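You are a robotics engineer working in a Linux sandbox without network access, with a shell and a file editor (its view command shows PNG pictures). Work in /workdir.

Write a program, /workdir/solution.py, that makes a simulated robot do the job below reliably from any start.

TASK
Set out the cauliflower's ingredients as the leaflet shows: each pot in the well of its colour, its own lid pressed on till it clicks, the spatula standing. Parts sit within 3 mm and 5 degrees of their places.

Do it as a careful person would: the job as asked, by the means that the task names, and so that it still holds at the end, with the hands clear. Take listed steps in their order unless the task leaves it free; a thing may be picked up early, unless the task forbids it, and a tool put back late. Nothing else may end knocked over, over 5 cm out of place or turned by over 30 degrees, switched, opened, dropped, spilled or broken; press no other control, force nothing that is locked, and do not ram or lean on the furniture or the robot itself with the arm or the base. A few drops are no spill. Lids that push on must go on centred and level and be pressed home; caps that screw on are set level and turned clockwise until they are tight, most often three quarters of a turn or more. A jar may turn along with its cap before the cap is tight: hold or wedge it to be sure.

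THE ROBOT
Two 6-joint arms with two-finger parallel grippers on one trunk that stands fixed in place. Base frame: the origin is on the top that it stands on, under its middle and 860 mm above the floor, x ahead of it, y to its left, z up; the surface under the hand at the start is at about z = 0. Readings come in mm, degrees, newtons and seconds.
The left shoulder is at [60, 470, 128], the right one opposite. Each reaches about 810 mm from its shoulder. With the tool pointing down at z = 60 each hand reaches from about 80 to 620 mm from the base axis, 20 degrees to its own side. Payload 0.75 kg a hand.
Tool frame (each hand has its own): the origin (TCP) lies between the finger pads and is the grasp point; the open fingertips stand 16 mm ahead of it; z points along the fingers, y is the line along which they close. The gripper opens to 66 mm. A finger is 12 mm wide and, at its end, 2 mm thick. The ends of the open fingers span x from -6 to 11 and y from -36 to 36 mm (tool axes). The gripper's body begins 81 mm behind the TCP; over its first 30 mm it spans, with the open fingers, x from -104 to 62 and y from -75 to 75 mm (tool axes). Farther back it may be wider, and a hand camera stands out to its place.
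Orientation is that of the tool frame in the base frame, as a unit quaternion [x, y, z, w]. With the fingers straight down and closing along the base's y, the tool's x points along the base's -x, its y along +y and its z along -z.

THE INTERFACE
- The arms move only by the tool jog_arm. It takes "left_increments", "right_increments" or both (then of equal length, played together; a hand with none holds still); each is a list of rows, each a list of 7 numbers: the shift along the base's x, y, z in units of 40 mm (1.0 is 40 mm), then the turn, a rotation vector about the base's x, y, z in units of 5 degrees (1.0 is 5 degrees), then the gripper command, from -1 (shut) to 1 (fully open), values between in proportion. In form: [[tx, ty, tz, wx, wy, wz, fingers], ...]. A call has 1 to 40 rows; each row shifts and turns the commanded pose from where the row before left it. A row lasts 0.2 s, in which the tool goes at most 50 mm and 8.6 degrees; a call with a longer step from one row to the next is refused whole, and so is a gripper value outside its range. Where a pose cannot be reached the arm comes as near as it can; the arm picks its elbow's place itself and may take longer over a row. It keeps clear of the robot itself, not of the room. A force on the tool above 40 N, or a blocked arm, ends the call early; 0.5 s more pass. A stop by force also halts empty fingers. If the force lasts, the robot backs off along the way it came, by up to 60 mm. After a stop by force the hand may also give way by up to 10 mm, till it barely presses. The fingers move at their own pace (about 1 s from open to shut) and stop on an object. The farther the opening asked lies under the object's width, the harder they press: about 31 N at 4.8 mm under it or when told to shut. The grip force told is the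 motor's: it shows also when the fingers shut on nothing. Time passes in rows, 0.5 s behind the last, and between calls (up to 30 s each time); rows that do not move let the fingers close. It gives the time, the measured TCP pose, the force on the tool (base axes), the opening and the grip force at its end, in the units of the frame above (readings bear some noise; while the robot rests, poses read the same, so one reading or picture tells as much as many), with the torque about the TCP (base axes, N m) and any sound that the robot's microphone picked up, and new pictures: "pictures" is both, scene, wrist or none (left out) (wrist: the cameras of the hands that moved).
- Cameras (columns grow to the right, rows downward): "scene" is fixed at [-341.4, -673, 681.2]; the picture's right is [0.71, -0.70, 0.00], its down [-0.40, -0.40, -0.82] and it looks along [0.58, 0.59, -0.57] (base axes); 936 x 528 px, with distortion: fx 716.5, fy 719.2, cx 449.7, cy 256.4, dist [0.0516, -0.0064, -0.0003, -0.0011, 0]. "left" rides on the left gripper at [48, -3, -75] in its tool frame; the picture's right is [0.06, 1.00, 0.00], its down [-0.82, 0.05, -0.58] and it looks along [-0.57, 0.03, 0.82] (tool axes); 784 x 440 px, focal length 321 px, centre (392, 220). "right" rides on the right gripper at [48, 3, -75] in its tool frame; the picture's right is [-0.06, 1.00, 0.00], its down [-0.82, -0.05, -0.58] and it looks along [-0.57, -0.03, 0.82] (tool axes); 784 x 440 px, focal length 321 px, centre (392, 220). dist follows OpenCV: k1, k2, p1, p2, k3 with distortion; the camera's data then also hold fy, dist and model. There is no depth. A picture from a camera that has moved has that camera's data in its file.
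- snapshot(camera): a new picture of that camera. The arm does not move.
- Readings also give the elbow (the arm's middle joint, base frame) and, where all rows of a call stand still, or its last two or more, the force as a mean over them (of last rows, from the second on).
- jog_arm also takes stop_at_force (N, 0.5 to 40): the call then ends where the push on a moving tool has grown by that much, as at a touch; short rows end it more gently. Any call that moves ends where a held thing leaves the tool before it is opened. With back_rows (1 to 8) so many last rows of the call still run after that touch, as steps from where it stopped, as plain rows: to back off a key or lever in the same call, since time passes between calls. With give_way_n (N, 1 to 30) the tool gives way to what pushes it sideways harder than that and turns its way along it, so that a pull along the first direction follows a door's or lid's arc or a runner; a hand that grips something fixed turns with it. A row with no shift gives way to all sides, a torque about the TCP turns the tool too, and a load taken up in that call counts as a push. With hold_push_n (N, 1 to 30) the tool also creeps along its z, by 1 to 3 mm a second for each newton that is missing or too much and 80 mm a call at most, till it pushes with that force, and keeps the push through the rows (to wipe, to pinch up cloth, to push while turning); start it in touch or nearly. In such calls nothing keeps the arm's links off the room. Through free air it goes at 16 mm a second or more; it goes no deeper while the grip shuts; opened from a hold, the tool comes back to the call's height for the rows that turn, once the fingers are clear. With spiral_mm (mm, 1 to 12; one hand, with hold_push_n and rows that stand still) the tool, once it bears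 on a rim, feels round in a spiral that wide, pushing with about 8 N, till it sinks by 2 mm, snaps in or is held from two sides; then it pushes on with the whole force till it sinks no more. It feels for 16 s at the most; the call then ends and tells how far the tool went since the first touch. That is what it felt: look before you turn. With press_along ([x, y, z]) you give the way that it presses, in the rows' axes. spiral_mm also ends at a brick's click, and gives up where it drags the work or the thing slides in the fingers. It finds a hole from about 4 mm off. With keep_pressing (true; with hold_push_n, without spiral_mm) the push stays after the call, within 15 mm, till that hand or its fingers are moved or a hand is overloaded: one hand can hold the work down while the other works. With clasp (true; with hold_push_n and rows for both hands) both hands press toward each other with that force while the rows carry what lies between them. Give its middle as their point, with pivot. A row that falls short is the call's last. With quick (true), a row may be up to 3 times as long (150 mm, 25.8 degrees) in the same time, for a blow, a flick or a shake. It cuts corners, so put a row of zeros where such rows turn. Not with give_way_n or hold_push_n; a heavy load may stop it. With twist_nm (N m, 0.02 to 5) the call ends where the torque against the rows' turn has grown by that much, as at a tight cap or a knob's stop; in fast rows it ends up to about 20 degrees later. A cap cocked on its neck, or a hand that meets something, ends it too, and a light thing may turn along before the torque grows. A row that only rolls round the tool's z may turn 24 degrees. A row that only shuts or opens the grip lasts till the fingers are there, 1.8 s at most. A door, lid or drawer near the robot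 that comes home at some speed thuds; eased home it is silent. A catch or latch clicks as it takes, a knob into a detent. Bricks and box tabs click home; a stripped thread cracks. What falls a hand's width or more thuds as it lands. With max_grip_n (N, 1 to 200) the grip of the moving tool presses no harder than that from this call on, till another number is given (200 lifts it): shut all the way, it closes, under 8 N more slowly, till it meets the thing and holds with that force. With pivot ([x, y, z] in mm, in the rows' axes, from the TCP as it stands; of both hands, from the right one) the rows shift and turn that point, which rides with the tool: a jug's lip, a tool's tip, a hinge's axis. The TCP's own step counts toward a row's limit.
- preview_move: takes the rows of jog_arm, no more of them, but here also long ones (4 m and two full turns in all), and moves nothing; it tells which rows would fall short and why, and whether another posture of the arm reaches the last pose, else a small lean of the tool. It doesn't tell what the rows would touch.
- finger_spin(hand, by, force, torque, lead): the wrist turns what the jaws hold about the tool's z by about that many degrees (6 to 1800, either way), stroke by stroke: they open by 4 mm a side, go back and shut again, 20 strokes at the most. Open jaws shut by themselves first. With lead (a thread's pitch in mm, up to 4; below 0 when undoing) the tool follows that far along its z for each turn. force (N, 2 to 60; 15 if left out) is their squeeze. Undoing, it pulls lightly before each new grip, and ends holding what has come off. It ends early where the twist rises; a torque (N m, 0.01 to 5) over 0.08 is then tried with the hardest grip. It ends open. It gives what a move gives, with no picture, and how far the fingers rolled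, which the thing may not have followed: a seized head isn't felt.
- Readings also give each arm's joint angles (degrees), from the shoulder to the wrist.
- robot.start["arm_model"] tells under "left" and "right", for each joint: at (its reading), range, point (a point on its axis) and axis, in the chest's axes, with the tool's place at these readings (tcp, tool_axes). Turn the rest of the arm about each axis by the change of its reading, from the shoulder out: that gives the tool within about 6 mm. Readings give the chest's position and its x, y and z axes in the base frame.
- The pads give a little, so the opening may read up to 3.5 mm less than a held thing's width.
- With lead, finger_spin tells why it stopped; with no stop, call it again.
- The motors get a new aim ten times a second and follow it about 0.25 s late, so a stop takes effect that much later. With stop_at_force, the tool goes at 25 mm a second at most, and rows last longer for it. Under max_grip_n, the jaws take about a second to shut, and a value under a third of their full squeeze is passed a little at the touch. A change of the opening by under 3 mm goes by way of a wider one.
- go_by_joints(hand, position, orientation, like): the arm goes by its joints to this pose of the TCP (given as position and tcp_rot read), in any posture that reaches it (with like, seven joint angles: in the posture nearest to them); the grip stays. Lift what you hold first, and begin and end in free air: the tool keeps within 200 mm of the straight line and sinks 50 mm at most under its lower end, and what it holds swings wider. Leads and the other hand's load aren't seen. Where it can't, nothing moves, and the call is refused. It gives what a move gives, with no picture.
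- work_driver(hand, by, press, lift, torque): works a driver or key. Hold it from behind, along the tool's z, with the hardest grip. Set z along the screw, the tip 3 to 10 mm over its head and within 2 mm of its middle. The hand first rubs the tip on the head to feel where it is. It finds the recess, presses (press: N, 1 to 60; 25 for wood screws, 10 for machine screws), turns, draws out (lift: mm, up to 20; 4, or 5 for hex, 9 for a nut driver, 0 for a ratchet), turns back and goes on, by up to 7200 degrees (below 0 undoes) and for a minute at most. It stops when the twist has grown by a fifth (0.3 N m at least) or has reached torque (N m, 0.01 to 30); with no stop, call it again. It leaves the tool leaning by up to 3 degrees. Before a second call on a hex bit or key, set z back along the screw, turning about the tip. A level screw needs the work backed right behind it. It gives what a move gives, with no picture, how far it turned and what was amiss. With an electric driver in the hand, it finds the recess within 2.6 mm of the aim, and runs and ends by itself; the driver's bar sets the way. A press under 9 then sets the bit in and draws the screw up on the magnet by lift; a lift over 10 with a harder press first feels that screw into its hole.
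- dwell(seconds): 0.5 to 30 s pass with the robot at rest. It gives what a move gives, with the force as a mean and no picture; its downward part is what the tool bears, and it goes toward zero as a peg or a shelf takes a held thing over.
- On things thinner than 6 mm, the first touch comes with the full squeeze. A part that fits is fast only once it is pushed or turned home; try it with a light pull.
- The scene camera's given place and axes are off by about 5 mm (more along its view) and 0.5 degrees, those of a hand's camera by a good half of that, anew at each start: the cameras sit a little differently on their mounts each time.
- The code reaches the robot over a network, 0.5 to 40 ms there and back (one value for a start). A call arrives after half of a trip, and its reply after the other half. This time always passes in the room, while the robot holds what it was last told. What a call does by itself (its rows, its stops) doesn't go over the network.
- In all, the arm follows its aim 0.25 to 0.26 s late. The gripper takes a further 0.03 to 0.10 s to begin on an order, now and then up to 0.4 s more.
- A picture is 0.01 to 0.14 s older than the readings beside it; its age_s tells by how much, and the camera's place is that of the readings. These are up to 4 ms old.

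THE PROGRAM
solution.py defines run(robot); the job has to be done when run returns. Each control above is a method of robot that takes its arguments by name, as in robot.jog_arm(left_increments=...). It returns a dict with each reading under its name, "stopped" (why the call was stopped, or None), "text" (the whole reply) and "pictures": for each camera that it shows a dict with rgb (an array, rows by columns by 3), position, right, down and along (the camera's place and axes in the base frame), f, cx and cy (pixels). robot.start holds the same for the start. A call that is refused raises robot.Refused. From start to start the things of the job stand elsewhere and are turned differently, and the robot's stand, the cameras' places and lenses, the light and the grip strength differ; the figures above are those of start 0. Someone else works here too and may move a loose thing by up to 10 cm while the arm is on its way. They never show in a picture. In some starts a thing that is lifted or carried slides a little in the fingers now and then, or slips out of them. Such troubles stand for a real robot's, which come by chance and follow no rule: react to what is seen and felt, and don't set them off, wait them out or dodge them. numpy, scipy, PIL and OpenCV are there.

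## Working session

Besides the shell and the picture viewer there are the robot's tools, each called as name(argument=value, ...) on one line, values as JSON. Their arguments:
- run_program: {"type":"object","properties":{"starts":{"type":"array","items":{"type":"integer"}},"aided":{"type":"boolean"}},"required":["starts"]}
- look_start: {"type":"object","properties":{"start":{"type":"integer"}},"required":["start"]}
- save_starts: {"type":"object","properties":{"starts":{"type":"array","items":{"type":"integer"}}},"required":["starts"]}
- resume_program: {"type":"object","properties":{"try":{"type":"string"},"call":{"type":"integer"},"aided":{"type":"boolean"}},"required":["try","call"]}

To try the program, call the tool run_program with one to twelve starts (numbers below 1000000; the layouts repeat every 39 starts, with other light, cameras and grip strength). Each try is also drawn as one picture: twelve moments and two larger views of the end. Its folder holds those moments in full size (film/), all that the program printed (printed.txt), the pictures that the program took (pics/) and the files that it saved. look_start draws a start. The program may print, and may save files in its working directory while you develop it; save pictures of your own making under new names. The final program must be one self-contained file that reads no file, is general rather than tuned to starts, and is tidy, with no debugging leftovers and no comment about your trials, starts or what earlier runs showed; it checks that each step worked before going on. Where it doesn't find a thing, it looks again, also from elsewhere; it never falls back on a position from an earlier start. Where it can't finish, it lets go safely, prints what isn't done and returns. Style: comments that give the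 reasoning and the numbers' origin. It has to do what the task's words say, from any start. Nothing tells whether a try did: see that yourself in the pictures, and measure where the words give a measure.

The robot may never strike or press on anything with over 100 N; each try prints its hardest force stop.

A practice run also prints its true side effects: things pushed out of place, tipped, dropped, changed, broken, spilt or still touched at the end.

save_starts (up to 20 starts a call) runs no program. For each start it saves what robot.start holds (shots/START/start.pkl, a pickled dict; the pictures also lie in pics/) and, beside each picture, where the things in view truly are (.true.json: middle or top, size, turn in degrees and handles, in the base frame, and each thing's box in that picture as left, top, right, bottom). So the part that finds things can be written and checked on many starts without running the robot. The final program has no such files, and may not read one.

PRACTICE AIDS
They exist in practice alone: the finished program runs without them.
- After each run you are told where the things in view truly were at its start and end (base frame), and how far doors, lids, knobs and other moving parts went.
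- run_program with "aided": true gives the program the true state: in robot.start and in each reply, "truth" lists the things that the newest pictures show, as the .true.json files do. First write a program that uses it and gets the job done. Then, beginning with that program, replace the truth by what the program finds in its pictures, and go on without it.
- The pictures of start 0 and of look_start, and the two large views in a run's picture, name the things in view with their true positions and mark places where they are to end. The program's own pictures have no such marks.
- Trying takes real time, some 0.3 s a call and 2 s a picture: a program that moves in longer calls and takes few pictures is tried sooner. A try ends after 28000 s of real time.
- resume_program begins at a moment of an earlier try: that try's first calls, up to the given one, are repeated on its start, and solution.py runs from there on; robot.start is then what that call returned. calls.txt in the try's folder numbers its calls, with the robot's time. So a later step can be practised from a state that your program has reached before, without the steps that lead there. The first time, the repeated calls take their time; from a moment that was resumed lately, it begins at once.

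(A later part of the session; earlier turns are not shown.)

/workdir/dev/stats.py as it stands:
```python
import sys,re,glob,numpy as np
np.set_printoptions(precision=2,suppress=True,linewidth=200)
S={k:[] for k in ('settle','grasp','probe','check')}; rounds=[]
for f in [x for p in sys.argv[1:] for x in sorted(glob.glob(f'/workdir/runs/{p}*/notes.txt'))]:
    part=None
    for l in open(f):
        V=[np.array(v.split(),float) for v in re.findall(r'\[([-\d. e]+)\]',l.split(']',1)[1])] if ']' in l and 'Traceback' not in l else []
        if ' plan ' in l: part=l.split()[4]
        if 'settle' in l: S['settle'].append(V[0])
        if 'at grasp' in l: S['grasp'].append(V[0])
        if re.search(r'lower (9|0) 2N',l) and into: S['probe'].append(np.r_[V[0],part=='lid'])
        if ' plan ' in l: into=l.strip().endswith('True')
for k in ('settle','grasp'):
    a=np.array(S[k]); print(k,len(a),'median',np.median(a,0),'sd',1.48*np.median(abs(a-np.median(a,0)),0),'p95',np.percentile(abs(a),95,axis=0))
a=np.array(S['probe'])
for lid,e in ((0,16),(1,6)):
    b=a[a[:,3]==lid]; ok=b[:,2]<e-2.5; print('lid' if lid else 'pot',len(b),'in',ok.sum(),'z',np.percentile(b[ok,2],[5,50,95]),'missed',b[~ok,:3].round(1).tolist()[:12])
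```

run_program(starts=[4,7,8,11,14,15,16,19,21,23,27,34], aided=true)

```text
start 4: the program ran to its end; ended at 711 s after 294 calls; force stops 0; side effects: none; picture: runs/017_start4/film.png
truly, at the start (base frame, mm): orange parmesan pot middle [472.0, 377.0, 26.0], turned 135.0 degrees; yellow butter pot middle [343.0, 270.0, 32.0], turned -84.0 degrees; teal oil pot middle [469.0, 186.0, 26.0], turned -133.0 degrees; purple garlic pot middle [232.0, 349.0, 32.0], turned -58.0 degrees; blue salt pot middle [354.0, 352.0, 32.0], turned -114.0 degrees; red pepper pot middle [168.0, 277.0, 20.0], turned 142.0 degrees; green herbs pot middle [146.0, 197.0, 17.0], turned 90.0 degrees; pink mini spatula middle [405.0, -320.0, 75.0], turned -90.0 degrees; orange parmesan lid middle [213.0, -347.0, 20.0], turned 96.0 degrees; yellow butter lid middle [262.0, -265.0, 20.0], turned 17.0 degrees; teal oil lid middle [158.0, -211.0, 8.0], turned 179.0 degrees; purple garlic lid middle [170.0, -280.0, 8.0], turned -34.0 degrees; blue salt lid middle [232.0, -169.0, 20.0], turned 84.0 degrees; red pepper lid middle [404.0, -173.0, 20.0], turned 165.0 degrees; green herbs lid middle [479.0, -206.0, 8.0], turned 179.0 degrees; walnut prep block middle [320.0, 50.0, 30.0], turned -90.0 degrees
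truly, at the end (base frame, mm): orange parmesan pot middle [369.0, 161.0, 52.0], turned 101.0 degrees; yellow butter pot middle [368.0, 82.0, 52.0], turned -84.0 degrees; teal oil pot middle [367.0, 6.0, 52.0], turned 163.0 degrees; purple garlic pot middle [369.0, -66.0, 52.0], turned -72.0 degrees; blue salt pot middle [281.0, 125.0, 52.0], turned -150.0 degrees; red pepper pot middle [280.0, 45.0, 52.0], turned 149.0 degrees; green herbs pot middle [280.0, -26.0, 52.0], turned -3.0 degrees; pink mini spatula middle [276.0, -83.0, 95.0], turned -90.0 degrees; orange parmesan lid middle [369.0, 161.0, 74.0], turned -175.0 degrees; yellow butter lid middle [368.0, 82.0, 74.0], turned -16.0 degrees; teal oil lid middle [367.0, 6.0, 74.0], turned -166.0 degrees; purple garlic lid middle [369.0, -66.0, 74.0], turned 4.0 degrees; blue salt lid middle [281.0, 125.0, 74.0], turned 91.0 degrees; red pepper lid middle [280.0, 45.0, 74.0], turned -165.0 degrees; green herbs lid middle [280.0, -26.0, 74.0], turned -99.0 degrees; small mixing bowl middle [425.0, -485.0, 39.0], turned -90.0 degrees
truly, parts that move: hot plate dial turns from 0 (shut) to -240 (open) degrees: -0 at the start, -0 to -0 on the way, -0 at the end; dial turns from 0 (shut) to 355 (open) degrees: 0 at the start, 0 to 0 on the way, 0 at the end
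Trouble: the purple pot is no longer where it was
Trouble: the left arm fell short: stopped in row 17 (left hand): the held thing left the tool; the commanded pose is now the measured one
Trouble: the left arm fell short: stopped in row 8 (left hand): the held thing left the tool; the commanded pose is now the measured one
All parts are in their places.

start 7: the program ran to its end; ended at 680 s after 278 calls; force stops 0; side effects: none; picture: runs/017_start7/film.png
truly, at the start (base frame, mm): orange parmesan pot middle [352.0, 343.0, 32.0], turned -69.0 degrees; yellow butter pot middle [222.0, 330.0, 32.0], turned -142.0 degrees; teal oil pot middle [193.0, 191.0, 32.0], turned -4.0 degrees; blue salt pot middle [405.0, 452.0, 32.0], turned 94.0 degrees; red pepper pot middle [313.0, 266.0, 32.0], turned -20.0 degrees; green herbs pot middle [481.0, 179.0, 17.0], turned 83.0 degrees; pink mini spatula middle [405.0, -320.0, 75.0], turned -90.0 degrees; orange parmesan lid middle [235.0, -162.0, 20.0], turned -90.0 degrees; yellow butter lid middle [204.0, -234.0, 20.0], turned -18.0 degrees; teal oil lid middle [314.0, -150.0, 20.0], turned 82.0 degrees; purple garlic lid middle [460.0, -336.0, 14.0], turned -55.0 degrees; blue salt lid middle [395.0, -234.0, 20.0], turned 169.0 degrees; red pepper lid middle [178.0, -71.0, 13.0], turned -99.0 degrees; green herbs lid middle [253.0, -325.0, 20.0], turned 146.0 degrees; walnut prep block middle [320.0, 50.0, 30.0], turned -90.0 degrees; ingredient board middle [320.0, 50.0, 17.0], turned -90.0 degrees
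truly, at the end (base frame, mm): orange parmesan pot middle [369.0, 161.0, 52.0], turned -94.0 degrees; yellow butter pot middle [369.0, 82.0, 52.0], turned -143.0 degrees; teal oil pot middle [369.0, 6.0, 52.0], turned -25.0 degrees; purple garlic pot middle [368.0, -65.0, 52.0], turned -111.0 degrees; blue salt pot middle [280.0, 126.0, 52.0], turned 12.0 degrees; red pepper pot middle [281.0, 46.0, 52.0], turned -35.0 degrees; green herbs pot middle [280.0, -25.0, 52.0], turned -72.0 degrees; pink mini spatula middle [275.0, -83.0, 95.0], turned -90.0 degrees; orange parmesan lid middle [369.0, 161.0, 74.0], turned -67.0 degrees; yellow butter lid middle [369.0, 82.0, 74.0], turned -48.0 degrees; teal oil lid middle [369.0, 6.0, 74.0], turned 73.0 degrees; purple garlic lid middle [368.0, -65.0, 74.0], turned -2.0 degrees; blue salt lid middle [280.0, 126.0, 74.0], turned -93.0 degrees; red pepper lid middle [281.0, 46.0, 74.0], turned -27.0 degrees; green herbs lid middle [281.0, -25.0, 74.0], turned 158.0 degrees; teaspoon middle [275.0, -480.0, 7.0], turned -86.0 degrees
truly, parts that move: hot plate dial turns from 0 (shut) to -240 (open) degrees: -0 at the start, -0 to -0 on the way, -0 at the end
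All parts are in their places.

start 8: the program ran to its end; ended at 741 s after 301 calls; force stops 0; side effects: none; picture: runs/017_start8/film.png
truly, at the start (base frame, mm): orange parmesan pot middle [481.0, 222.0, 20.0], turned -40.0 degrees; yellow butter pot middle [463.0, 319.0, 28.0], turned 83.0 degrees; teal oil pot middle [220.0, 334.0, 32.0], turned -167.0 degrees; red pepper pot middle [369.0, 233.0, 32.0], turned -117.0 degrees; green herbs pot middle [143.0, 89.0, 17.0], turned -94.0 degrees; pink mini spatula middle [405.0, -420.0, 75.0], turned -90.0 degrees; orange parmesan lid middle [345.0, -450.0, 20.0], turned 179.0 degrees; yellow butter lid middle [278.0, -340.0, 20.0], turned -110.0 degrees; teal oil lid middle [488.0, -428.0, 8.0], turned -113.0 degrees; purple garlic lid middle [160.0, -286.0, 8.0], turned 27.0 degrees; blue salt lid middle [473.0, -331.0, 8.0], turned -67.0 degrees; red pepper lid middle [370.0, -273.0, 20.0], turned -166.0 degrees; green herbs lid middle [241.0, -457.0, 20.0], turned -156.0 degrees; walnut prep block middle [320.0, -50.0, 30.0], turned -90.0 degrees; ingredient board middle [320.0, -50.0, 17.0], turned -90.0 degrees; ingredient leaflet middle [610.0, -50.0, 133.0], turned -90.0 degrees
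truly, at the end (base frame, mm): orange parmesan pot middle [369.0, 63.0, 52.0], turned -55.0 degrees; yellow butter pot middle [368.0, -18.0, 52.0], turned 44.0 degrees; teal oil pot middle [368.0, -95.0, 52.0], turned 156.0 degrees; purple garlic pot middle [369.0, -167.0, 52.0], turned -98.0 degrees; blue salt pot middle [279.0, 25.0, 52.0], turned -88.0 degrees; red pepper pot middle [280.0, -53.0, 52.0], turned -148.0 degrees; green herbs pot middle [281.0, -125.0, 52.0], turned 114.0 degrees; pink mini spatula middle [274.0, -183.0, 95.0], turned -90.0 degrees; orange parmesan lid middle [369.0, 63.0, 74.0], turned -121.0 degrees; yellow butter lid middle [368.0, -18.0, 74.0], turned -72.0 degrees; teal oil lid middle [368.0, -95.0, 74.0], turned -23.0 degrees; purple garlic lid middle [369.0, -167.0, 74.0], turned 27.0 degrees; blue salt lid middle [279.0, 25.0, 74.0], turned -7.0 degrees; red pepper lid middle [280.0, -53.0, 74.0], turned -129.0 degrees; green herbs lid middle [281.0, -125.0, 74.0], turned -96.0 degrees; steel pot middle [435.0, 585.0, 139.0], turned -90.0 degrees
truly, parts that move: dial turns from 0 (shut) to 355 (open) degrees: 0 at the start, 0 to 0 on the way, 0 at the end
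Trouble: the left arm fell short: stopped in row 13 (left hand): the held thing left the tool; the commanded pose is now the measured one
All parts are in their places.

start 11: the program ran to its end; ended at 724 s after 282 calls; force stops 0; side effects: none; picture: runs/017_start11/film.png
truly, at the start (base frame, mm): orange parmesan pot middle [417.0, 366.0, 27.0], turned -61.0 degrees; yellow butter pot middle [398.0, 220.0, 32.0], turned 139.0 degrees; teal oil pot middle [212.0, 404.0, 32.0], turned -135.0 degrees; purple garlic pot middle [105.0, 253.0, 17.0], turned -91.0 degrees; blue salt pot middle [301.0, 366.0, 32.0], turned 1.0 degrees; red pepper pot middle [119.0, 135.0, 20.0], turned 11.0 degrees; green herbs pot middle [313.0, 280.0, 32.0], turned -128.0 degrees; pink mini spatula middle [355.0, -370.0, 75.0], turned -90.0 degrees; orange parmesan lid middle [92.0, -287.0, 8.0], turned 90.0 degrees; yellow butter lid middle [295.0, -360.0, 20.0], turned 163.0 degrees; teal oil lid middle [201.0, -315.0, 20.0], turned 14.0 degrees; purple garlic lid middle [445.0, -328.0, 8.0], turned -154.0 degrees; blue salt lid middle [412.0, 90.0, 15.0], turned 154.0 degrees; red pepper lid middle [379.0, -196.0, 20.0], turned -3.0 degrees; green herbs lid middle [308.0, -290.0, 20.0], turned -113.0 degrees; walnut prep block middle [270.0, 0.0, 30.0], turned -90.0 degrees
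truly, at the end (base frame, mm): orange parmesan pot middle [318.0, 111.0, 52.0], turned -99.0 degrees; yellow butter pot middle [319.0, 32.0, 52.0], turned 125.0 degrees; teal oil pot middle [319.0, -45.0, 52.0], turned -168.0 degrees; purple garlic pot middle [318.0, -116.0, 52.0], turned -87.0 degrees; blue salt pot middle [230.0, 76.0, 52.0], turned 9.0 degrees; red pepper pot middle [229.0, -4.0, 52.0], turned 3.0 degrees; green herbs pot middle [231.0, -76.0, 52.0], turned -158.0 degrees; pink mini spatula middle [225.0, -133.0, 95.0], turned -91.0 degrees; orange parmesan lid middle [318.0, 111.0, 74.0], turned -52.0 degrees; yellow butter lid middle [319.0, 32.0, 74.0], turned -136.0 degrees; teal oil lid middle [319.0, -45.0, 74.0], turned 28.0 degrees; purple garlic lid middle [318.0, -116.0, 74.0], turned -116.0 degrees; blue salt lid middle [230.0, 76.0, 74.0], turned -84.0 degrees; red pepper lid middle [229.0, -4.0, 74.0], turned 4.0 degrees; green herbs lid middle [231.0, -76.0, 74.0], turned -153.0 degrees; steel pot middle [385.0, 635.0, 139.0], turned -90.0 degrees
truly, parts that move: hot plate dial turns from 0 (shut) to -240 (open) degrees: -0 at the start, -0 to -0 on the way, -0 at the end
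All parts are in their places.

start 14: the program ran to its end; ended at 730 s after 298 calls; force stops 0; side effects: none; picture: runs/017_start14/film.png
truly, at the start (base frame, mm): orange parmesan pot middle [233.0, 358.0, 32.0], turned -72.0 degrees; yellow butter pot middle [495.0, 256.0, 20.0], turned 110.0 degrees; teal oil pot middle [292.0, 239.0, 32.0], turned -150.0 degrees; purple garlic pot middle [421.0, 228.0, 32.0], turned 36.0 degrees; blue salt pot middle [426.0, 316.0, 32.0], turned -101.0 degrees; red pepper pot middle [144.0, 132.0, 17.0], turned 98.0 degrees; green herbs pot middle [151.0, 199.0, 20.0], turned -91.0 degrees; pink mini spatula middle [405.0, -420.0, 75.0], turned -90.0 degrees; orange parmesan lid middle [152.0, -338.0, 8.0], turned -141.0 degrees; yellow butter lid middle [238.0, -261.0, 20.0], turned 131.0 degrees; teal oil lid middle [239.0, -445.0, 20.0], turned -21.0 degrees; purple garlic lid middle [460.0, -374.0, 14.0], turned 62.0 degrees; blue salt lid middle [480.0, -300.0, 8.0], turned 169.0 degrees; red pepper lid middle [321.0, -332.0, 20.0], turned -172.0 degrees; green herbs lid middle [479.0, -445.0, 8.0], turned 136.0 degrees; walnut prep block middle [320.0, -50.0, 30.0], turned -90.0 degrees
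truly, at the end (base frame, mm): orange parmesan pot middle [368.0, 61.0, 52.0], turned -88.0 degrees; yellow butter pot middle [368.0, -18.0, 52.0], turned 72.0 degrees; teal oil pot middle [368.0, -94.0, 52.0], turned -142.0 degrees; purple garlic pot middle [367.0, -167.0, 52.0], turned -10.0 degrees; blue salt pot middle [280.0, 25.0, 52.0], turned -93.0 degrees; red pepper pot middle [281.0, -54.0, 52.0], turned 139.0 degrees; green herbs pot middle [280.0, -124.0, 52.0], turned -159.0 degrees; pink mini spatula middle [275.0, -182.0, 95.0], turned -90.0 degrees; orange parmesan lid middle [368.0, 61.0, 74.0], turned 77.0 degrees; yellow butter lid middle [368.0, -18.0, 74.0], turned 146.0 degrees; teal oil lid middle [368.0, -94.0, 74.0], turned 24.0 degrees; purple garlic lid middle [367.0, -167.0, 74.0], turned 102.0 degrees; blue salt lid middle [280.0, 25.0, 74.0], turned -109.0 degrees; red pepper lid middle [281.0, -54.0, 74.0], turned -135.0 degrees; green herbs lid middle [280.0, -124.0, 74.0], turned 173.0 degrees; steel pot middle [435.0, 585.0, 139.0], turned -90.0 degrees
truly, parts that move: hot plate dial turns from 0 (shut) to -240 (open) degrees: -0 at the start, -0 to -0 on the way, -0 at the end; dial turns from 0 (shut) to 355 (open) degrees: 0 at the start, 0 to 0 on the way, 0 at the end
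Trouble: the green pot is no longer where it was
All parts are in their places.

start 15: the program ran to its end; ended at 770 s after 317 calls; force stops 0; side effects: none; picture: runs/017_start15/film.png
truly, at the start (base frame, mm): orange parmesan pot middle [163.0, 344.0, 20.0], turned -77.0 degrees; yellow butter pot middle [367.0, 262.0, 32.0], turned 38.0 degrees; teal oil pot middle [278.0, 377.0, 32.0], turned 60.0 degrees; purple garlic pot middle [146.0, 218.0, 17.0], turned 92.0 degrees; blue salt pot middle [200.0, 415.0, 32.0], turned 91.0 degrees; red pepper pot middle [378.0, 349.0, 32.0], turned -63.0 degrees; green herbs pot middle [295.0, 287.0, 32.0], turned 137.0 degrees; pink mini spatula middle [405.0, -320.0, 75.0], turned -90.0 degrees; orange parmesan lid middle [229.0, -347.0, 20.0], turned -130.0 degrees; yellow butter lid middle [339.0, -330.0, 20.0], turned 28.0 degrees; teal oil lid middle [181.0, -260.0, 16.0], turned 58.0 degrees; purple garlic lid middle [464.0, -312.0, 11.0], turned -12.0 degrees; blue salt lid middle [448.0, -161.0, 20.0], turned 18.0 degrees; red pepper lid middle [385.0, -173.0, 20.0], turned 92.0 degrees; green herbs lid middle [155.0, -190.0, 8.0], turned -25.0 degrees; walnut prep block middle [320.0, 50.0, 30.0], turned -90.0 degrees
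truly, at the end (base frame, mm): orange parmesan pot middle [369.0, 162.0, 52.0], turned -55.0 degrees; yellow butter pot middle [369.0, 82.0, 52.0], turned -18.0 degrees; teal oil pot middle [369.0, 6.0, 52.0], turned 22.0 degrees; purple garlic pot middle [369.0, -66.0, 52.0], turned -87.0 degrees; blue salt pot middle [281.0, 126.0, 52.0], turned 53.0 degrees; red pepper pot middle [281.0, 47.0, 52.0], turned -101.0 degrees; green herbs pot middle [280.0, -26.0, 52.0], turned 122.0 degrees; pink mini spatula middle [275.0, -83.0, 95.0], turned -91.0 degrees; orange parmesan lid middle [369.0, 163.0, 75.0], turned -53.0 degrees; yellow butter lid middle [369.0, 82.0, 74.0], turned 88.0 degrees; teal oil lid middle [369.0, 6.0, 74.0], turned 113.0 degrees; purple garlic lid middle [369.0, -66.0, 75.0], turned 47.0 degrees; blue salt lid middle [281.0, 126.0, 74.0], turned 48.0 degrees; red pepper lid middle [281.0, 47.0, 74.0], turned 107.0 degrees; green herbs lid middle [280.0, -26.0, 74.0], turned -33.0 degrees; small mixing bowl middle [425.0, -485.0, 39.0], turned -90.0 degrees
truly, parts that move: hot plate dial turns from 0 (shut) to -240 (open) degrees: -0 at the start, -0 to -0 on the way, -0 at the end
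Trouble: the yellow pot is no longer where it was
Trouble: the fingers did not get down round the orange lid
All parts are in their places.

start 16: the program ran to its end; ended at 859 s after 340 calls; force stops 0; side effects: none; picture: runs/017_start16/film.png
truly, at the start (base frame, mm): orange parmesan pot middle [331.0, 350.0, 32.0], turned 79.0 degrees; yellow butter pot middle [412.0, 334.0, 32.0], turned 163.0 degrees; teal oil pot middle [161.0, 294.0, 20.0], turned -25.0 degrees; purple garlic pot middle [193.0, 55.0, 32.0], turned -156.0 degrees; blue salt pot middle [328.0, 143.0, 32.0], turned 0.0 degrees; red pepper pot middle [474.0, 83.0, 20.0], turned -96.0 degrees; green herbs pot middle [148.0, 189.0, 17.0], turned 91.0 degrees; pink mini spatula middle [405.0, -420.0, 75.0], turned -90.0 degrees; orange parmesan lid middle [240.0, -372.0, 20.0], turned 71.0 degrees; yellow butter lid middle [469.0, -426.0, 11.0], turned 171.0 degrees; teal oil lid middle [136.0, -189.0, 8.0], turned 116.0 degrees; purple garlic lid middle [478.0, -331.0, 8.0], turned -36.0 degrees; blue salt lid middle [462.0, 11.0, 15.0], turned -49.0 degrees; red pepper lid middle [387.0, -292.0, 20.0], turned 114.0 degrees; green herbs lid middle [372.0, -357.0, 20.0], turned -90.0 degrees; walnut prep block middle [320.0, -50.0, 30.0], turned -90.0 degrees
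truly, at the end (base frame, mm): orange parmesan pot middle [368.0, 63.0, 52.0], turned 35.0 degrees; yellow butter pot middle [369.0, -18.0, 52.0], turned 59.0 degrees; teal oil pot middle [369.0, -95.0, 52.0], turned 140.0 degrees; purple garlic pot middle [369.0, -166.0, 52.0], turned -157.0 degrees; blue salt pot middle [281.0, 26.0, 52.0], turned 8.0 degrees; red pepper pot middle [281.0, -53.0, 52.0], turned -110.0 degrees; green herbs pot middle [281.0, -125.0, 52.0], turned 48.0 degrees; pink mini spatula middle [275.0, -182.0, 95.0], turned -90.0 degrees; orange parmesan lid middle [368.0, 63.0, 74.0], turned 135.0 degrees; yellow butter lid middle [369.0, -18.0, 74.0], turned -131.0 degrees; teal oil lid middle [369.0, -95.0, 74.0], turned 98.0 degrees; purple garlic lid middle [369.0, -166.0, 74.0], turned 9.0 degrees; blue salt lid middle [281.0, 26.0, 74.0], turned -127.0 degrees; red pepper lid middle [281.0, -53.0, 74.0], turned 151.0 degrees; green herbs lid middle [281.0, -125.0, 74.0], turned 6.0 degrees; steel pot middle [435.0, 585.0, 139.0], turned -90.0 degrees
truly, parts that move: hot plate dial turns from 0 (shut) to -240 (open) degrees: -0 at the start, -0 to -0 on the way, -0 at the end
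Trouble: the left arm fell short: out of reach
Trouble: the left arm fell short: stopped in row 11 (left hand): the held thing left the tool; the commanded pose is now the measured one
Trouble: the green pot is no longer where it was
Trouble: the green pot is no longer where it was
All parts are in their places.

start 19: the program ran to its end; ended at 748 s after 304 calls; force stops 0; side effects: none; picture: runs/017_start19/film.png
truly, at the start (base frame, mm): orange parmesan pot middle [217.0, 348.0, 32.0], turned -142.0 degrees; yellow butter pot middle [166.0, 177.0, 20.0], turned 35.0 degrees; teal oil pot middle [472.0, 285.0, 26.0], turned 85.0 degrees; purple garlic pot middle [469.0, 94.0, 20.0], turned -5.0 degrees; blue salt pot middle [393.0, 231.0, 32.0], turned -83.0 degrees; red pepper pot middle [398.0, 307.0, 32.0], turned -55.0 degrees; green herbs pot middle [147.0, 96.0, 17.0], turned -91.0 degrees; pink mini spatula middle [405.0, -420.0, 75.0], turned -90.0 degrees; orange parmesan lid middle [169.0, -185.0, 14.0], turned 14.0 degrees; yellow butter lid middle [141.0, -343.0, 8.0], turned -106.0 degrees; teal oil lid middle [420.0, -335.0, 20.0], turned 68.0 degrees; purple garlic lid middle [297.0, -288.0, 20.0], turned 18.0 degrees; blue salt lid middle [459.0, -244.0, 16.0], turned -82.0 degrees; red pepper lid middle [486.0, -316.0, 8.0], turned 87.0 degrees; green herbs lid middle [322.0, -457.0, 20.0], turned -111.0 degrees; walnut prep block middle [320.0, -50.0, 30.0], turned -90.0 degrees
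truly, at the end (base frame, mm): orange parmesan pot middle [369.0, 61.0, 52.0], turned -160.0 degrees; yellow butter pot middle [369.0, -18.0, 52.0], turned 43.0 degrees; teal oil pot middle [367.0, -94.0, 52.0], turned 24.0 degrees; purple garlic pot middle [369.0, -167.0, 52.0], turned -51.0 degrees; blue salt pot middle [281.0, 24.0, 52.0], turned -98.0 degrees; red pepper pot middle [280.0, -53.0, 52.0], turned -131.0 degrees; green herbs pot middle [281.0, -125.0, 52.0], turned 116.0 degrees; pink mini spatula middle [275.0, -183.0, 95.0], turned -90.0 degrees; orange parmesan lid middle [369.0, 61.0, 74.0], turned 49.0 degrees; yellow butter lid middle [369.0, -18.0, 74.0], turned -52.0 degrees; teal oil lid middle [367.0, -94.0, 74.0], turned 68.0 degrees; purple garlic lid middle [369.0, -167.0, 74.0], turned 18.0 degrees; blue salt lid middle [281.0, 24.0, 75.0], turned 4.0 degrees; red pepper lid middle [280.0, -53.0, 74.0], turned 146.0 degrees; green herbs lid middle [281.0, -125.0, 74.0], turned -28.0 degrees; steel pot middle [435.0, 585.0, 139.0], turned -90.0 degrees
truly, parts that move: dial turns from 0 (shut) to 355 (open) degrees: 0 at the start, 0 to 0 on the way, 0 at the end; hot plate dial turns from 0 (shut) to -240 (open) degrees: -0 at the start, -0 to -0 on the way, -0 at the end
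All parts are in their places.

start 21: the program ran to its end; ended at 729 s after 298 calls; force stops 0; side effects: none; picture: runs/017_start21/film.png
truly, at the start (base frame, mm): orange parmesan pot middle [142.0, 225.0, 20.0], turned -56.0 degrees; yellow butter pot middle [237.0, 416.0, 32.0], turned 176.0 degrees; teal oil pot middle [473.0, 369.0, 20.0], turned -45.0 degrees; purple garlic pot middle [399.0, 379.0, 32.0], turned -25.0 degrees; blue salt pot middle [258.0, 338.0, 32.0], turned -11.0 degrees; red pepper pot middle [399.0, 438.0, 32.0], turned -59.0 degrees; green herbs pot middle [489.0, 112.0, 17.0], turned -86.0 degrees; pink mini spatula middle [405.0, -320.0, 75.0], turned -90.0 degrees; orange parmesan lid middle [245.0, -234.0, 20.0], turned 101.0 degrees; yellow butter lid middle [486.0, -244.0, 8.0], turned 172.0 degrees; teal oil lid middle [225.0, -321.0, 20.0], turned 149.0 degrees; purple garlic lid middle [449.0, -54.0, 20.0], turned 134.0 degrees; blue salt lid middle [496.0, -328.0, 8.0], turned -63.0 degrees; red pepper lid middle [334.0, -327.0, 20.0], turned 174.0 degrees; green herbs lid middle [476.0, -183.0, 8.0], turned -13.0 degrees; walnut prep block middle [320.0, 50.0, 30.0], turned -90.0 degrees
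truly, at the end (base frame, mm): orange parmesan pot middle [369.0, 163.0, 52.0], turned -34.0 degrees; yellow butter pot middle [368.0, 83.0, 52.0], turned 153.0 degrees; teal oil pot middle [369.0, 7.0, 52.0], turned -82.0 degrees; purple garlic pot middle [368.0, -66.0, 52.0], turned -93.0 degrees; blue salt pot middle [280.0, 126.0, 52.0], turned -26.0 degrees; red pepper pot middle [281.0, 46.0, 52.0], turned -51.0 degrees; green herbs pot middle [281.0, -25.0, 52.0], turned -4.0 degrees; pink mini spatula middle [275.0, -82.0, 95.0], turned -89.0 degrees; orange parmesan lid middle [369.0, 163.0, 74.0], turned 108.0 degrees; yellow butter lid middle [368.0, 83.0, 74.0], turned -105.0 degrees; teal oil lid middle [369.0, 7.0, 74.0], turned 165.0 degrees; purple garlic lid middle [368.0, -66.0, 74.0], turned 167.0 degrees; blue salt lid middle [280.0, 126.0, 74.0], turned 125.0 degrees; red pepper lid middle [281.0, 46.0, 74.0], turned -150.0 degrees; green herbs lid middle [281.0, -25.0, 74.0], turned 69.0 degrees; small mixing bowl middle [425.0, -485.0, 39.0], turned -90.0 degrees
truly, parts that move: hot plate dial turns from 0 (shut) to -240 (open) degrees: -0 at the start, -0 to -0 on the way, -0 at the end; dial turns from 0 (shut) to 355 (open) degrees: 0 at the start, 0 to 0 on the way, 0 at the end
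All parts are in their places.

start 23: the program ran to its end; ended at 755 s after 293 calls; force stops 0; side effects: none; picture: runs/017_start23/film.png
truly, at the start (base frame, mm): orange parmesan pot middle [230.0, 448.0, 32.0], turned 61.0 degrees; yellow butter pot middle [468.0, 261.0, 26.0], turned 136.0 degrees; teal oil pot middle [167.0, 350.0, 20.0], turned -78.0 degrees; purple garlic pot middle [493.0, 131.0, 17.0], turned 90.0 degrees; blue salt pot middle [143.0, 259.0, 20.0], turned -101.0 degrees; red pepper pot middle [223.0, 305.0, 32.0], turned -91.0 degrees; green herbs pot middle [387.0, 402.0, 32.0], turned -152.0 degrees; pink mini spatula middle [405.0, -320.0, 75.0], turned -90.0 degrees; orange parmesan lid middle [468.0, -92.0, 15.0], turned 85.0 degrees; yellow butter lid middle [207.0, -357.0, 20.0], turned -52.0 degrees; teal oil lid middle [459.0, -333.0, 16.0], turned -97.0 degrees; purple garlic lid middle [177.0, -74.0, 13.0], turned 114.0 degrees; blue salt lid middle [484.0, -232.0, 8.0], turned -94.0 degrees; red pepper lid middle [422.0, -262.0, 20.0], turned -27.0 degrees; green herbs lid middle [271.0, -274.0, 20.0], turned 115.0 degrees; walnut prep block middle [320.0, 50.0, 30.0], turned -90.0 degrees
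truly, at the end (base frame, mm): orange parmesan pot middle [368.0, 162.0, 52.0], turned 16.0 degrees; yellow butter pot middle [369.0, 83.0, 52.0], turned 97.0 degrees; teal oil pot middle [369.0, 6.0, 52.0], turned -94.0 degrees; purple garlic pot middle [369.0, -66.0, 52.0], turned 155.0 degrees; blue salt pot middle [281.0, 125.0, 52.0], turned -94.0 degrees; red pepper pot middle [281.0, 46.0, 52.0], turned -106.0 degrees; green herbs pot middle [280.0, -25.0, 52.0], turned 148.0 degrees; pink mini spatula middle [275.0, -82.0, 95.0], turned -92.0 degrees; orange parmesan lid middle [368.0, 162.0, 74.0], turned 40.0 degrees; yellow butter lid middle [369.0, 83.0, 74.0], turned -130.0 degrees; teal oil lid middle [369.0, 6.0, 74.0], turned -37.0 degrees; purple garlic lid middle [369.0, -66.0, 74.0], turned 165.0 degrees; blue salt lid middle [281.0, 125.0, 74.0], turned 4.0 degrees; red pepper lid middle [281.0, 46.0, 74.0], turned 100.0 degrees; green herbs lid middle [280.0, -25.0, 74.0], turned 178.0 degrees; teaspoon middle [275.0, -480.0, 7.0], turned -86.0 degrees
truly, parts that move: hot plate dial turns from 0 (shut) to -240 (open) degrees: -0 at the start, -0 to -0 on the way, -0 at the end
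Trouble: the green lid is no longer where it was
All parts are in their places.

start 27: the program ran to its end; ended at 730 s after 294 calls; force stops 0; side effects: none; picture: runs/017_start27/film.png
truly, at the start (base frame, mm): orange parmesan pot middle [435.0, 287.0, 20.0], turned 160.0 degrees; yellow butter pot middle [347.0, 368.0, 32.0], turned -180.0 degrees; teal oil pot middle [162.0, 377.0, 32.0], turned -105.0 degrees; purple garlic pot middle [441.0, 220.0, 17.0], turned 93.0 degrees; blue salt pot middle [159.0, 259.0, 32.0], turned -139.0 degrees; red pepper pot middle [267.0, 329.0, 32.0], turned -120.0 degrees; green herbs pot middle [334.0, 245.0, 32.0], turned -26.0 degrees; pink mini spatula middle [355.0, -370.0, 75.0], turned -90.0 degrees; orange parmesan lid middle [444.0, -315.0, 8.0], turned -110.0 degrees; yellow butter lid middle [308.0, -386.0, 20.0], turned 12.0 degrees; teal oil lid middle [176.0, -364.0, 20.0], turned 139.0 degrees; purple garlic lid middle [203.0, -229.0, 20.0], turned 169.0 degrees; blue salt lid middle [289.0, -290.0, 20.0], turned -149.0 degrees; red pepper lid middle [101.0, -300.0, 8.0], turned -37.0 degrees; green herbs lid middle [104.0, -174.0, 8.0], turned -57.0 degrees; small mixing bowl middle [375.0, -535.0, 39.0], turned -90.0 degrees
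truly, at the end (base frame, mm): orange parmesan pot middle [317.0, 111.0, 52.0], turned 123.0 degrees; yellow butter pot middle [318.0, 31.0, 52.0], turned -172.0 degrees; teal oil pot middle [317.0, -43.0, 52.0], turned -11.0 degrees; purple garlic pot middle [318.0, -117.0, 52.0], turned 49.0 degrees; blue salt pot middle [229.0, 74.0, 52.0], turned 169.0 degrees; red pepper pot middle [231.0, -3.0, 52.0], turned -150.0 degrees; green herbs pot middle [230.0, -76.0, 52.0], turned -56.0 degrees; pink mini spatula middle [225.0, -133.0, 95.0], turned -90.0 degrees; orange parmesan lid middle [317.0, 111.0, 74.0], turned 10.0 degrees; yellow butter lid middle [318.0, 31.0, 74.0], turned 49.0 degrees; teal oil lid middle [317.0, -44.0, 74.0], turned 154.0 degrees; purple garlic lid middle [318.0, -117.0, 74.0], turned 162.0 degrees; blue salt lid middle [229.0, 74.0, 74.0], turned -119.0 degrees; red pepper lid middle [231.0, -3.0, 74.0], turned -29.0 degrees; green herbs lid middle [230.0, -76.0, 74.0], turned -72.0 degrees; steel pot middle [385.0, 635.0, 139.0], turned -90.0 degrees
truly, parts that move: hot plate dial turns from 0 (shut) to -240 (open) degrees: -0 at the start, -0 to -0 on the way, -0 at the end; dial turns from 0 (shut) to 355 (open) degrees: 0 at the start, 0 to 0 on the way, 0 at the end
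Trouble: the left arm fell short: stopped in row 8 (left hand): the held thing left the tool; the commanded pose is now the measured one
All parts are in their places.

start 34: the program ran to its end; ended at 1040 s after 424 calls; force stops 0; side effects: none; picture: runs/017_start34/film.png
truly, at the start (base frame, mm): orange parmesan pot middle [264.0, 387.0, 32.0], turned 68.0 degrees; yellow butter pot middle [430.0, 314.0, 20.0], turned -24.0 degrees; teal oil pot middle [339.0, 255.0, 32.0], turned -71.0 degrees; purple garlic pot middle [444.0, 109.0, 17.0], turned -90.0 degrees; blue salt pot middle [381.0, 409.0, 32.0], turned -134.0 degrees; red pepper pot middle [165.0, 314.0, 32.0], turned 125.0 degrees; green herbs pot middle [168.0, 240.0, 32.0], turned 100.0 degrees; pink mini spatula middle [355.0, -370.0, 75.0], turned -90.0 degrees; orange parmesan lid middle [97.0, -211.0, 8.0], turned 48.0 degrees; yellow butter lid middle [448.0, -387.0, 8.0], turned -88.0 degrees; teal oil lid middle [236.0, -330.0, 20.0], turned 155.0 degrees; purple garlic lid middle [387.0, -316.0, 20.0], turned -31.0 degrees; blue salt lid middle [176.0, -197.0, 20.0], turned -4.0 degrees; red pepper lid middle [120.0, -342.0, 8.0], turned -74.0 degrees; green herbs lid middle [144.0, -66.0, 20.0], turned -93.0 degrees; walnut prep block middle [270.0, 0.0, 30.0], turned -90.0 degrees
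truly, at the end (base frame, mm): orange parmesan pot middle [318.0, 112.0, 52.0], turned 10.0 degrees; yellow butter pot middle [319.0, 32.0, 52.0], turned -62.0 degrees; teal oil pot middle [319.0, -43.0, 52.0], turned -100.0 degrees; purple garlic pot middle [319.0, -116.0, 52.0], turned 48.0 degrees; blue salt pot middle [231.0, 75.0, 52.0], turned -125.0 degrees; red pepper pot middle [229.0, -4.0, 52.0], turned 105.0 degrees; green herbs pot middle [231.0, -75.0, 52.0], turned 94.0 degrees; pink mini spatula middle [225.0, -133.0, 95.0], turned -91.0 degrees; orange parmesan lid middle [318.0, 112.0, 74.0], turned 63.0 degrees; yellow butter lid middle [319.0, 32.0, 74.0], turned -51.0 degrees; teal oil lid middle [319.0, -43.0, 74.0], turned 132.0 degrees; purple garlic lid middle [319.0, -116.0, 74.0], turned 6.0 degrees; blue salt lid middle [231.0, 75.0, 74.0], turned 3.0 degrees; red pepper lid middle [120.0, -342.0, 8.0], turned -74.0 degrees; green herbs lid middle [231.0, -75.0, 74.0], turned -35.0 degrees; steel pot middle [385.0, 635.0, 139.0], turned -90.0 degrees
truly, parts that move: dial turns from 0 (shut) to 355 (open) degrees: 0 at the start, 0 to 0 on the way, 0 at the end; hot plate dial turns from 0 (shut) to -240 (open) degrees: -0 at the start, -0 to -0 on the way, -0 at the end
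Trouble: the right arm fell short: stopped in row 14 (right hand): the held thing left the tool; the commanded pose is now the measured one
Trouble: no way to take the red lid from where it is
Trouble: no way to take the red lid from where it is
Trouble: no way to take the red lid from where it is
Trouble: no way to take the red lid from where it is
Trouble: no way to take the red lid from where it is
Trouble: no way to take the red lid from where it is
Trouble: no way to take the red lid from where it is
Trouble: no way to take the red lid from where it is
Trouble: no way to take the red lid from where it is
Trouble: no way to take the red lid from where it is
Trouble: no way to take the red lid from where it is
Trouble: no way to take the red lid from where it is
Not done: red lid
```

```bash
cd /workdir; n() { awk -v a=$2 -v b=$3 '{c=substr($1,2)+0} c>=a && c<=b' runs/$1/notes.txt | cut -c1-170; }; for s in 4 7 8 11 14 15 16 19 21 23 27 34; do echo "== $s: $(grep -E 'TROUBLE|BLOCK' runs/017_start$s/notes.txt | head -5| cut -c1-60 | sed 's/TROUBLE//' | tr '\n' ';') snaps $(grep -c 'snap' runs/017_start$s/notes.txt) pops $(grep -c 'pop' runs/017_start$s/notes.txt) $(tail -1 runs/017_start$s/notes.txt)"; done; python3 dev/stats.py 017 | tail -5; grep -h heard runs/017_start*/notes.txt | sed 's/.*heard//' | sort | uniq -c
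```

```text
== 4: [30 100s]  the purple pot is no longer where it was;[81 208s]  the left arm fell short: stopped in row 17;[108 266s]  the left arm fell short: stopped in row 8; snaps 7 pops 0 [294 711s] end real 1284 cpu 46
== 7: [48 143s] BLOCK MOVED [ 0.83 -1.98 0. ] [ 0. 0. -0.1]; snaps 7 pops 0 [278 680s] end real 1192 cpu 42
== 8: [115 306s]  the left arm fell short: stopped in row 1; snaps 7 pops 0 [301 741s] end real 1371 cpu 44
== 11:  snaps 7 pops 0 [282 724s] end real 1327 cpu 40
== 14: [98 248s]  the green pot is no longer where it was; snaps 8 pops 1 [298 730s] end real 1336 cpu 36
== 15: [72 210s]  the yellow pot is no longer where it was;[217 525s]  the fingers did not get down round the or; snaps 9 pops 2 [317 770s] end real 1295 cpu 40
== 16: [49 151s]  the left arm fell short: out of reach;[60 181s]  the left arm fell short: stopped in row 11;[122 348s]  the green pot is no longer where it was;[129 372s]  the green pot is no longer where it was; snaps 7 pops 0 [340 859s] end real 1543 cpu 49
== 19:  snaps 7 pops 0 [304 748s] end real 1473 cpu 42
== 21:  snaps 8 pops 1 [298 729s] end real 1347 cpu 39
== 23: [218 548s]  the green lid is no longer where it was; snaps 7 pops 0 [293 755s] end real 1293 cpu 39
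== 27: [152 404s]  the left arm fell short: stopped in row 8; snaps 7 pops 0 [294 730s] end real 1365 cpu 49
== 34: [186 488s]  the right arm fell short: stopped in row ;[285 735s]  no way to take the red lid from where it ;[290 741s]  no way to take the red lid from where it ;[295 748s]  no way to take the red lid from where it ;[300 755s]  no way to take the red lid from where it ; snaps 7 pops 1 [424 1040s] end real 1985 cpu 67
settle 708 median [ 0.02  0.02 -0.08] sd [0.81 0.92 0.98] p95 [1.76 1.97 2.47]
grasp 231 median [0.04 0.   0.16] sd [0.64 0.71 0.64] p95 [1.29 1.29 1.79]
pot 99 in 98 z [3.01 5.89 7.78] missed [[0.2, 0.7, 13.8]]
lid 83 in 83 z [-0.48  0.16  1.19] missed []
      5 : pop']
     88 : snap']
      1 : thud', 'stopped in row 14 (right hand): the held thing left the tool; the commanded pose is now the measured one']
```

```bash
cd /workdir && n() { awk -v a=$2 -v b=$3 '{c=substr($1,2)+0} c>=a && c<=b' runs/$1/notes.txt | cut -c1-190; }; echo 7; n 017_start7 42 50; echo 15; n 017_start15 210 236; echo 16; n 017_start16 44 52
```

```text
7
[42 131s] hover teal pot 0.68 [ 0.01 -0.06 -0.38] [-0. -0. 1.]
[43 132s] settle [-0.5 0.38 -0.42]
[44 134s] at grasp [-1.13 -0.8 -1.85] [-0.22 -0.11 0.14]
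[46 136s] at grasp [-1.97 2.01 -0.21] [-0.32 -0.08 -0.18]
[47 138s] gripped 43.30 22.00 [-0.04 -3.27 1.65]
[48 143s] BLOCK MOVED [ 0.83 -1.98 0. ] [ 0. 0. -0.1]
[48 143s] hold 0.81 [ 1.82 0.15 -2.33] moved [0.15 0.13 0.03] 0.48 43.30
[49 145s] settle [-1.59 -0.21 -2.9 ]
[50 146s] settle [-0.71 0.68 -1.74]
15
[211 517s] hover orange lid 0.81 [-0.23 -0.23 0.76] [-0. 0. 1.]
[212 518s] settle [-1.7 -0.32 -2.22]
[213 520s] settle [-0.42 -1.88 -1.18]
[214 522s] settle [-0.07 -0.52 2.29]
[215 523s] at grasp [-1.26 0.48 -1.96] [0.03 0.17 0.22]
[217 525s] at grasp [4.03 0.37 4.19] [ 0.7 0.26 -0.06]
[217 525s] TROUBLE the fingers did not get down round the orange lid
[223 540s] locate orange lid 0.87 2 [ -85.09 -226.39 19.63] [-0. -0. 1.] 0.45
[225 547s] check orange pot 1 0.70 0.81 0.67 [ 0.77 0.3 -0.51] [0.43 0.51]
[225 547s] plan orange lid left 24.00 [ -85.58 -225.21 34.6 ] [ 0.16 -0.38 -0.91] [ 46.77 112.33 88.97] [ 0.39 -0.11 -0.91] True
[226 552s] hover orange lid 0.84 [-0.19 -0.25 0.71] [-0. -0. 1.]
[227 554s] settle [ 0.42 -0.1 -1.08]
[228 555s] at grasp [-0.39 0.38 -0.61] [-0.33 0.08 -0.03]
[229 556s] gripped 53.30 33.00 [-0.4 0.55 0.41]
[230 563s] hold 0.82 [1.88 0.23 5.65] moved [-0.2 0.23 -0.61] 0.30 53.30
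[231 565s] settle [ 3.92 -0.43 3.9 ]
[232 566s] settle [ 2.48 -0.08 1.52]
[233 568s] settle [ 2.01 -0.11 0.73]
[234 569s] lower 0 2N [-0.65 0.45 0.94] [0.09 0.19] [-0.1 -0.7 3.8]
[235 570s] lower 0 6N [-0.73 0.45 0.79] [0.02 0.15] [-0.2 -0.3 9.8]
[236 571s] lower 0 10N [-0.45 0.58 0.36] [0.07 0.05] [-2.7 0.6 16.4]
16
[44 133s] check purple pot 1 0.61 1.55 0.56 [ 0.92 -0.19 -1.25] [ 0.01 -0.56]
[46 140s] locate teal pot 0.81 1 [-189.73 387.99 21.58] [ 0.02 -0.03 1. ] 0.03
[46 140s] plan teal pot left 24.00 [-188.82 387.17 40.08] [-0.4 0.19 -0.9 ] [ 47.74 -43.56 70.53] [ 0.2 -0.35 -0.91] True
[47 148s] hover teal pot 0.80 [ 0.18 0.36 -1.03] [-0. -0.01 1. ]
[48 150s] settle [ 0.01 0.42 -0.45]
[49 151s] >> ["left hand out of reach, approached as far as the arm can: row 3 (row 3: the arm would meet the robot's body; short by 7.0 mm and 0"]
[49 151s] TROUBLE the left arm fell short: out of reach
```

```bash
cd /workdir && ls dev; grep -l Planner dev/*.py
```

```text
a1.py
a2.py
a3.py
a4.py
a5.py
a6.py
a7.py
a8.py
base0.py
bench.py
bv.py
cal.pkl
cs.py
cs2.py
d1.py
d2.py
dbg.py
e1.py
e2.py
e3.py
e4.py
e5.py
e6.py
e7.py
ed.py
flip.py
flip2.py
hb.py
jumps.py
kin.py
mv.py
mv2.py
mv3.py
mv4.py
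pm.py
sc.py
sc2.py
stats.py
t1.py
t10.py
t11.py
t2.py
t3.py
t4.py
t5.py
t6.py
t7.py
t8.py
t9.py
util.py
views.pkl
vw.py
```

```bash
cd /workdir
cat dev/e6.py dev/e7.py; ls runs/014_start2 runs/015_start2; cat tab.py
```

```text
def run(robot):
    import pickle
    cal=Calibration(); arms=[Arm(robot,s,cal) for s in ('left','right')]
    for arm in arms:
        arm.anchor(); sh=arm.linkage.shoulder
        high = arm.pose + EZ * max(0, 300 - arm.pose.p[2])
        arm.follow(arm.line(arm.pose, high, 34)+arm.arc(high,hand_pose([280,.9*sh[1],330],0),34))
    arm=arms[1]; sh=arm.linkage.shoulder; b=45*DEG; u=np.array([np.cos(b),np.sin(b),0]); out=[]
    arm.follow(arm.arc(arm.pose,hand_pose(sh*[1,1,0]+u*330+250*EZ,b),34))
    for z in (15,40,90,160,280):
        for pitch in (-50,-25,0,12,24,40,55):
            for h in (0,45,90,135):
                rs=np.linspace(340,70,37); P=[hand_pose(sh*[1,1,0]+u*r+z*EZ,b+h*DEG,pitch*DEG) for r in rs]
                rows=[]; last=arm.aim
                for p in P:
                    s=last.step_to(p); rows.append(np.r_[s[:3]/40,s[3:]/(5*DEG),1].tolist()); last=p
                try: t=robot.preview_move(right_increments=rows)
                except robot.Refused as e: t=dict(text='REF '+str(e))
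                out.append((z,pitch,h,{k:v for k,v in t.items() if k not in('pictures','truth')}))
    pickle.dump(out,open('out.pkl','wb'))
    print(out[60][3])

def run(robot):
    import pickle
    cal=Calibration(); arms=[Arm(robot,s,cal) for s in ('left','right')]
    for arm in arms:
        arm.anchor(); sh=arm.linkage.shoulder
        high = arm.pose + EZ * max(0, 300 - arm.pose.p[2])
        arm.follow(arm.line(arm.pose, high, 34)+arm.arc(high,hand_pose([280,.9*sh[1],330],0),34))
    arm=arms[1]; sh=arm.linkage.shoulder; b=45*DEG; u=np.array([np.cos(b),np.sin(b),0]); out=[]
    arm.follow(arm.arc(arm.pose,hand_pose(sh*[1,1,0]+u*330+250*EZ,b),34))
    rng=np.random.default_rng(1)
    for b in np.array([0,20,45,70,90,110])*DEG:
        u=np.array([np.cos(b),np.sin(b),0])
        arm.follow(arm.arc(arm.pose,hand_pose(sh*[1,1,0]+u*300+300*EZ,b),34))
        for k in range(150):
                z=rng.choice([rng.uniform(15,55),rng.uniform(15,170)]); pitch=rng.choice([rng.uniform(-25,25),rng.uniform(-52,52)]); h=rng.uniform(-130,130); g=rng.choice([-.2,.5,1])
                rs=np.linspace(255,84,39); P=[hand_pose(sh*[1,1,0]+u*r+z*EZ,b+h*DEG,pitch*DEG) for r in rs]
                rows=[]; last=arm.aim
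                for p in P:
                    s=last.step_to(p); rows.append(np.r_[s[:3]/40,s[3:]/(5*DEG),g].tolist()); last=p
                try: t=robot.preview_move(right_increments=rows)
                except robot.Refused as e: t=dict(text='REF '+str(e))
                out.append((b,z,pitch,h,g,t['text']))
    pickle.dump(out,open('out.pkl','wb'))
    
runs/014_start2:
calls.txt
film
film.png
out.pkl
pics
printed.txt
solution.py

runs/015_start2:
calls.txt
film
film.png
out.pkl
pics
printed.txt
solution.py
import json,glob,pickle,sys
import numpy as np
def things(s):
    T={}
    for c in ('scene','left','right'):
        for t in json.load(open(f'shots/{s}/pics/000_{c}.true.json'))['things']:
            T.setdefault(t['name'],t)
    return T
if __name__=='__main__':
  for s in range(int(sys.argv[1]),int(sys.argv[2])):
    T=things(s); d=pickle.load(open(f'shots/{s}/start.pkl','rb'))
    print('==',s,'cam',d['pictures']['scene']['position'],d['pictures']['scene']['f'],d['pictures']['scene']['rgb'].shape,'L',d['left_position'],'R',d['right_position'], d['pictures']['left']['f'])
    out=[]
    for n,t in T.items():
        w=n.split()
        out.append(f"{w[0][:3]}{w[-1][:3]}({t['centre'][0]:.0f},{t['centre'][1]:.0f},{t['centre'][2]:.0f}"+(f" T{t['tilt']} y{t['yaw']:.0f}" if t['tilt'] or w[-1] in('block','spatula') else '')+')')
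    print(' '.join(out))
```

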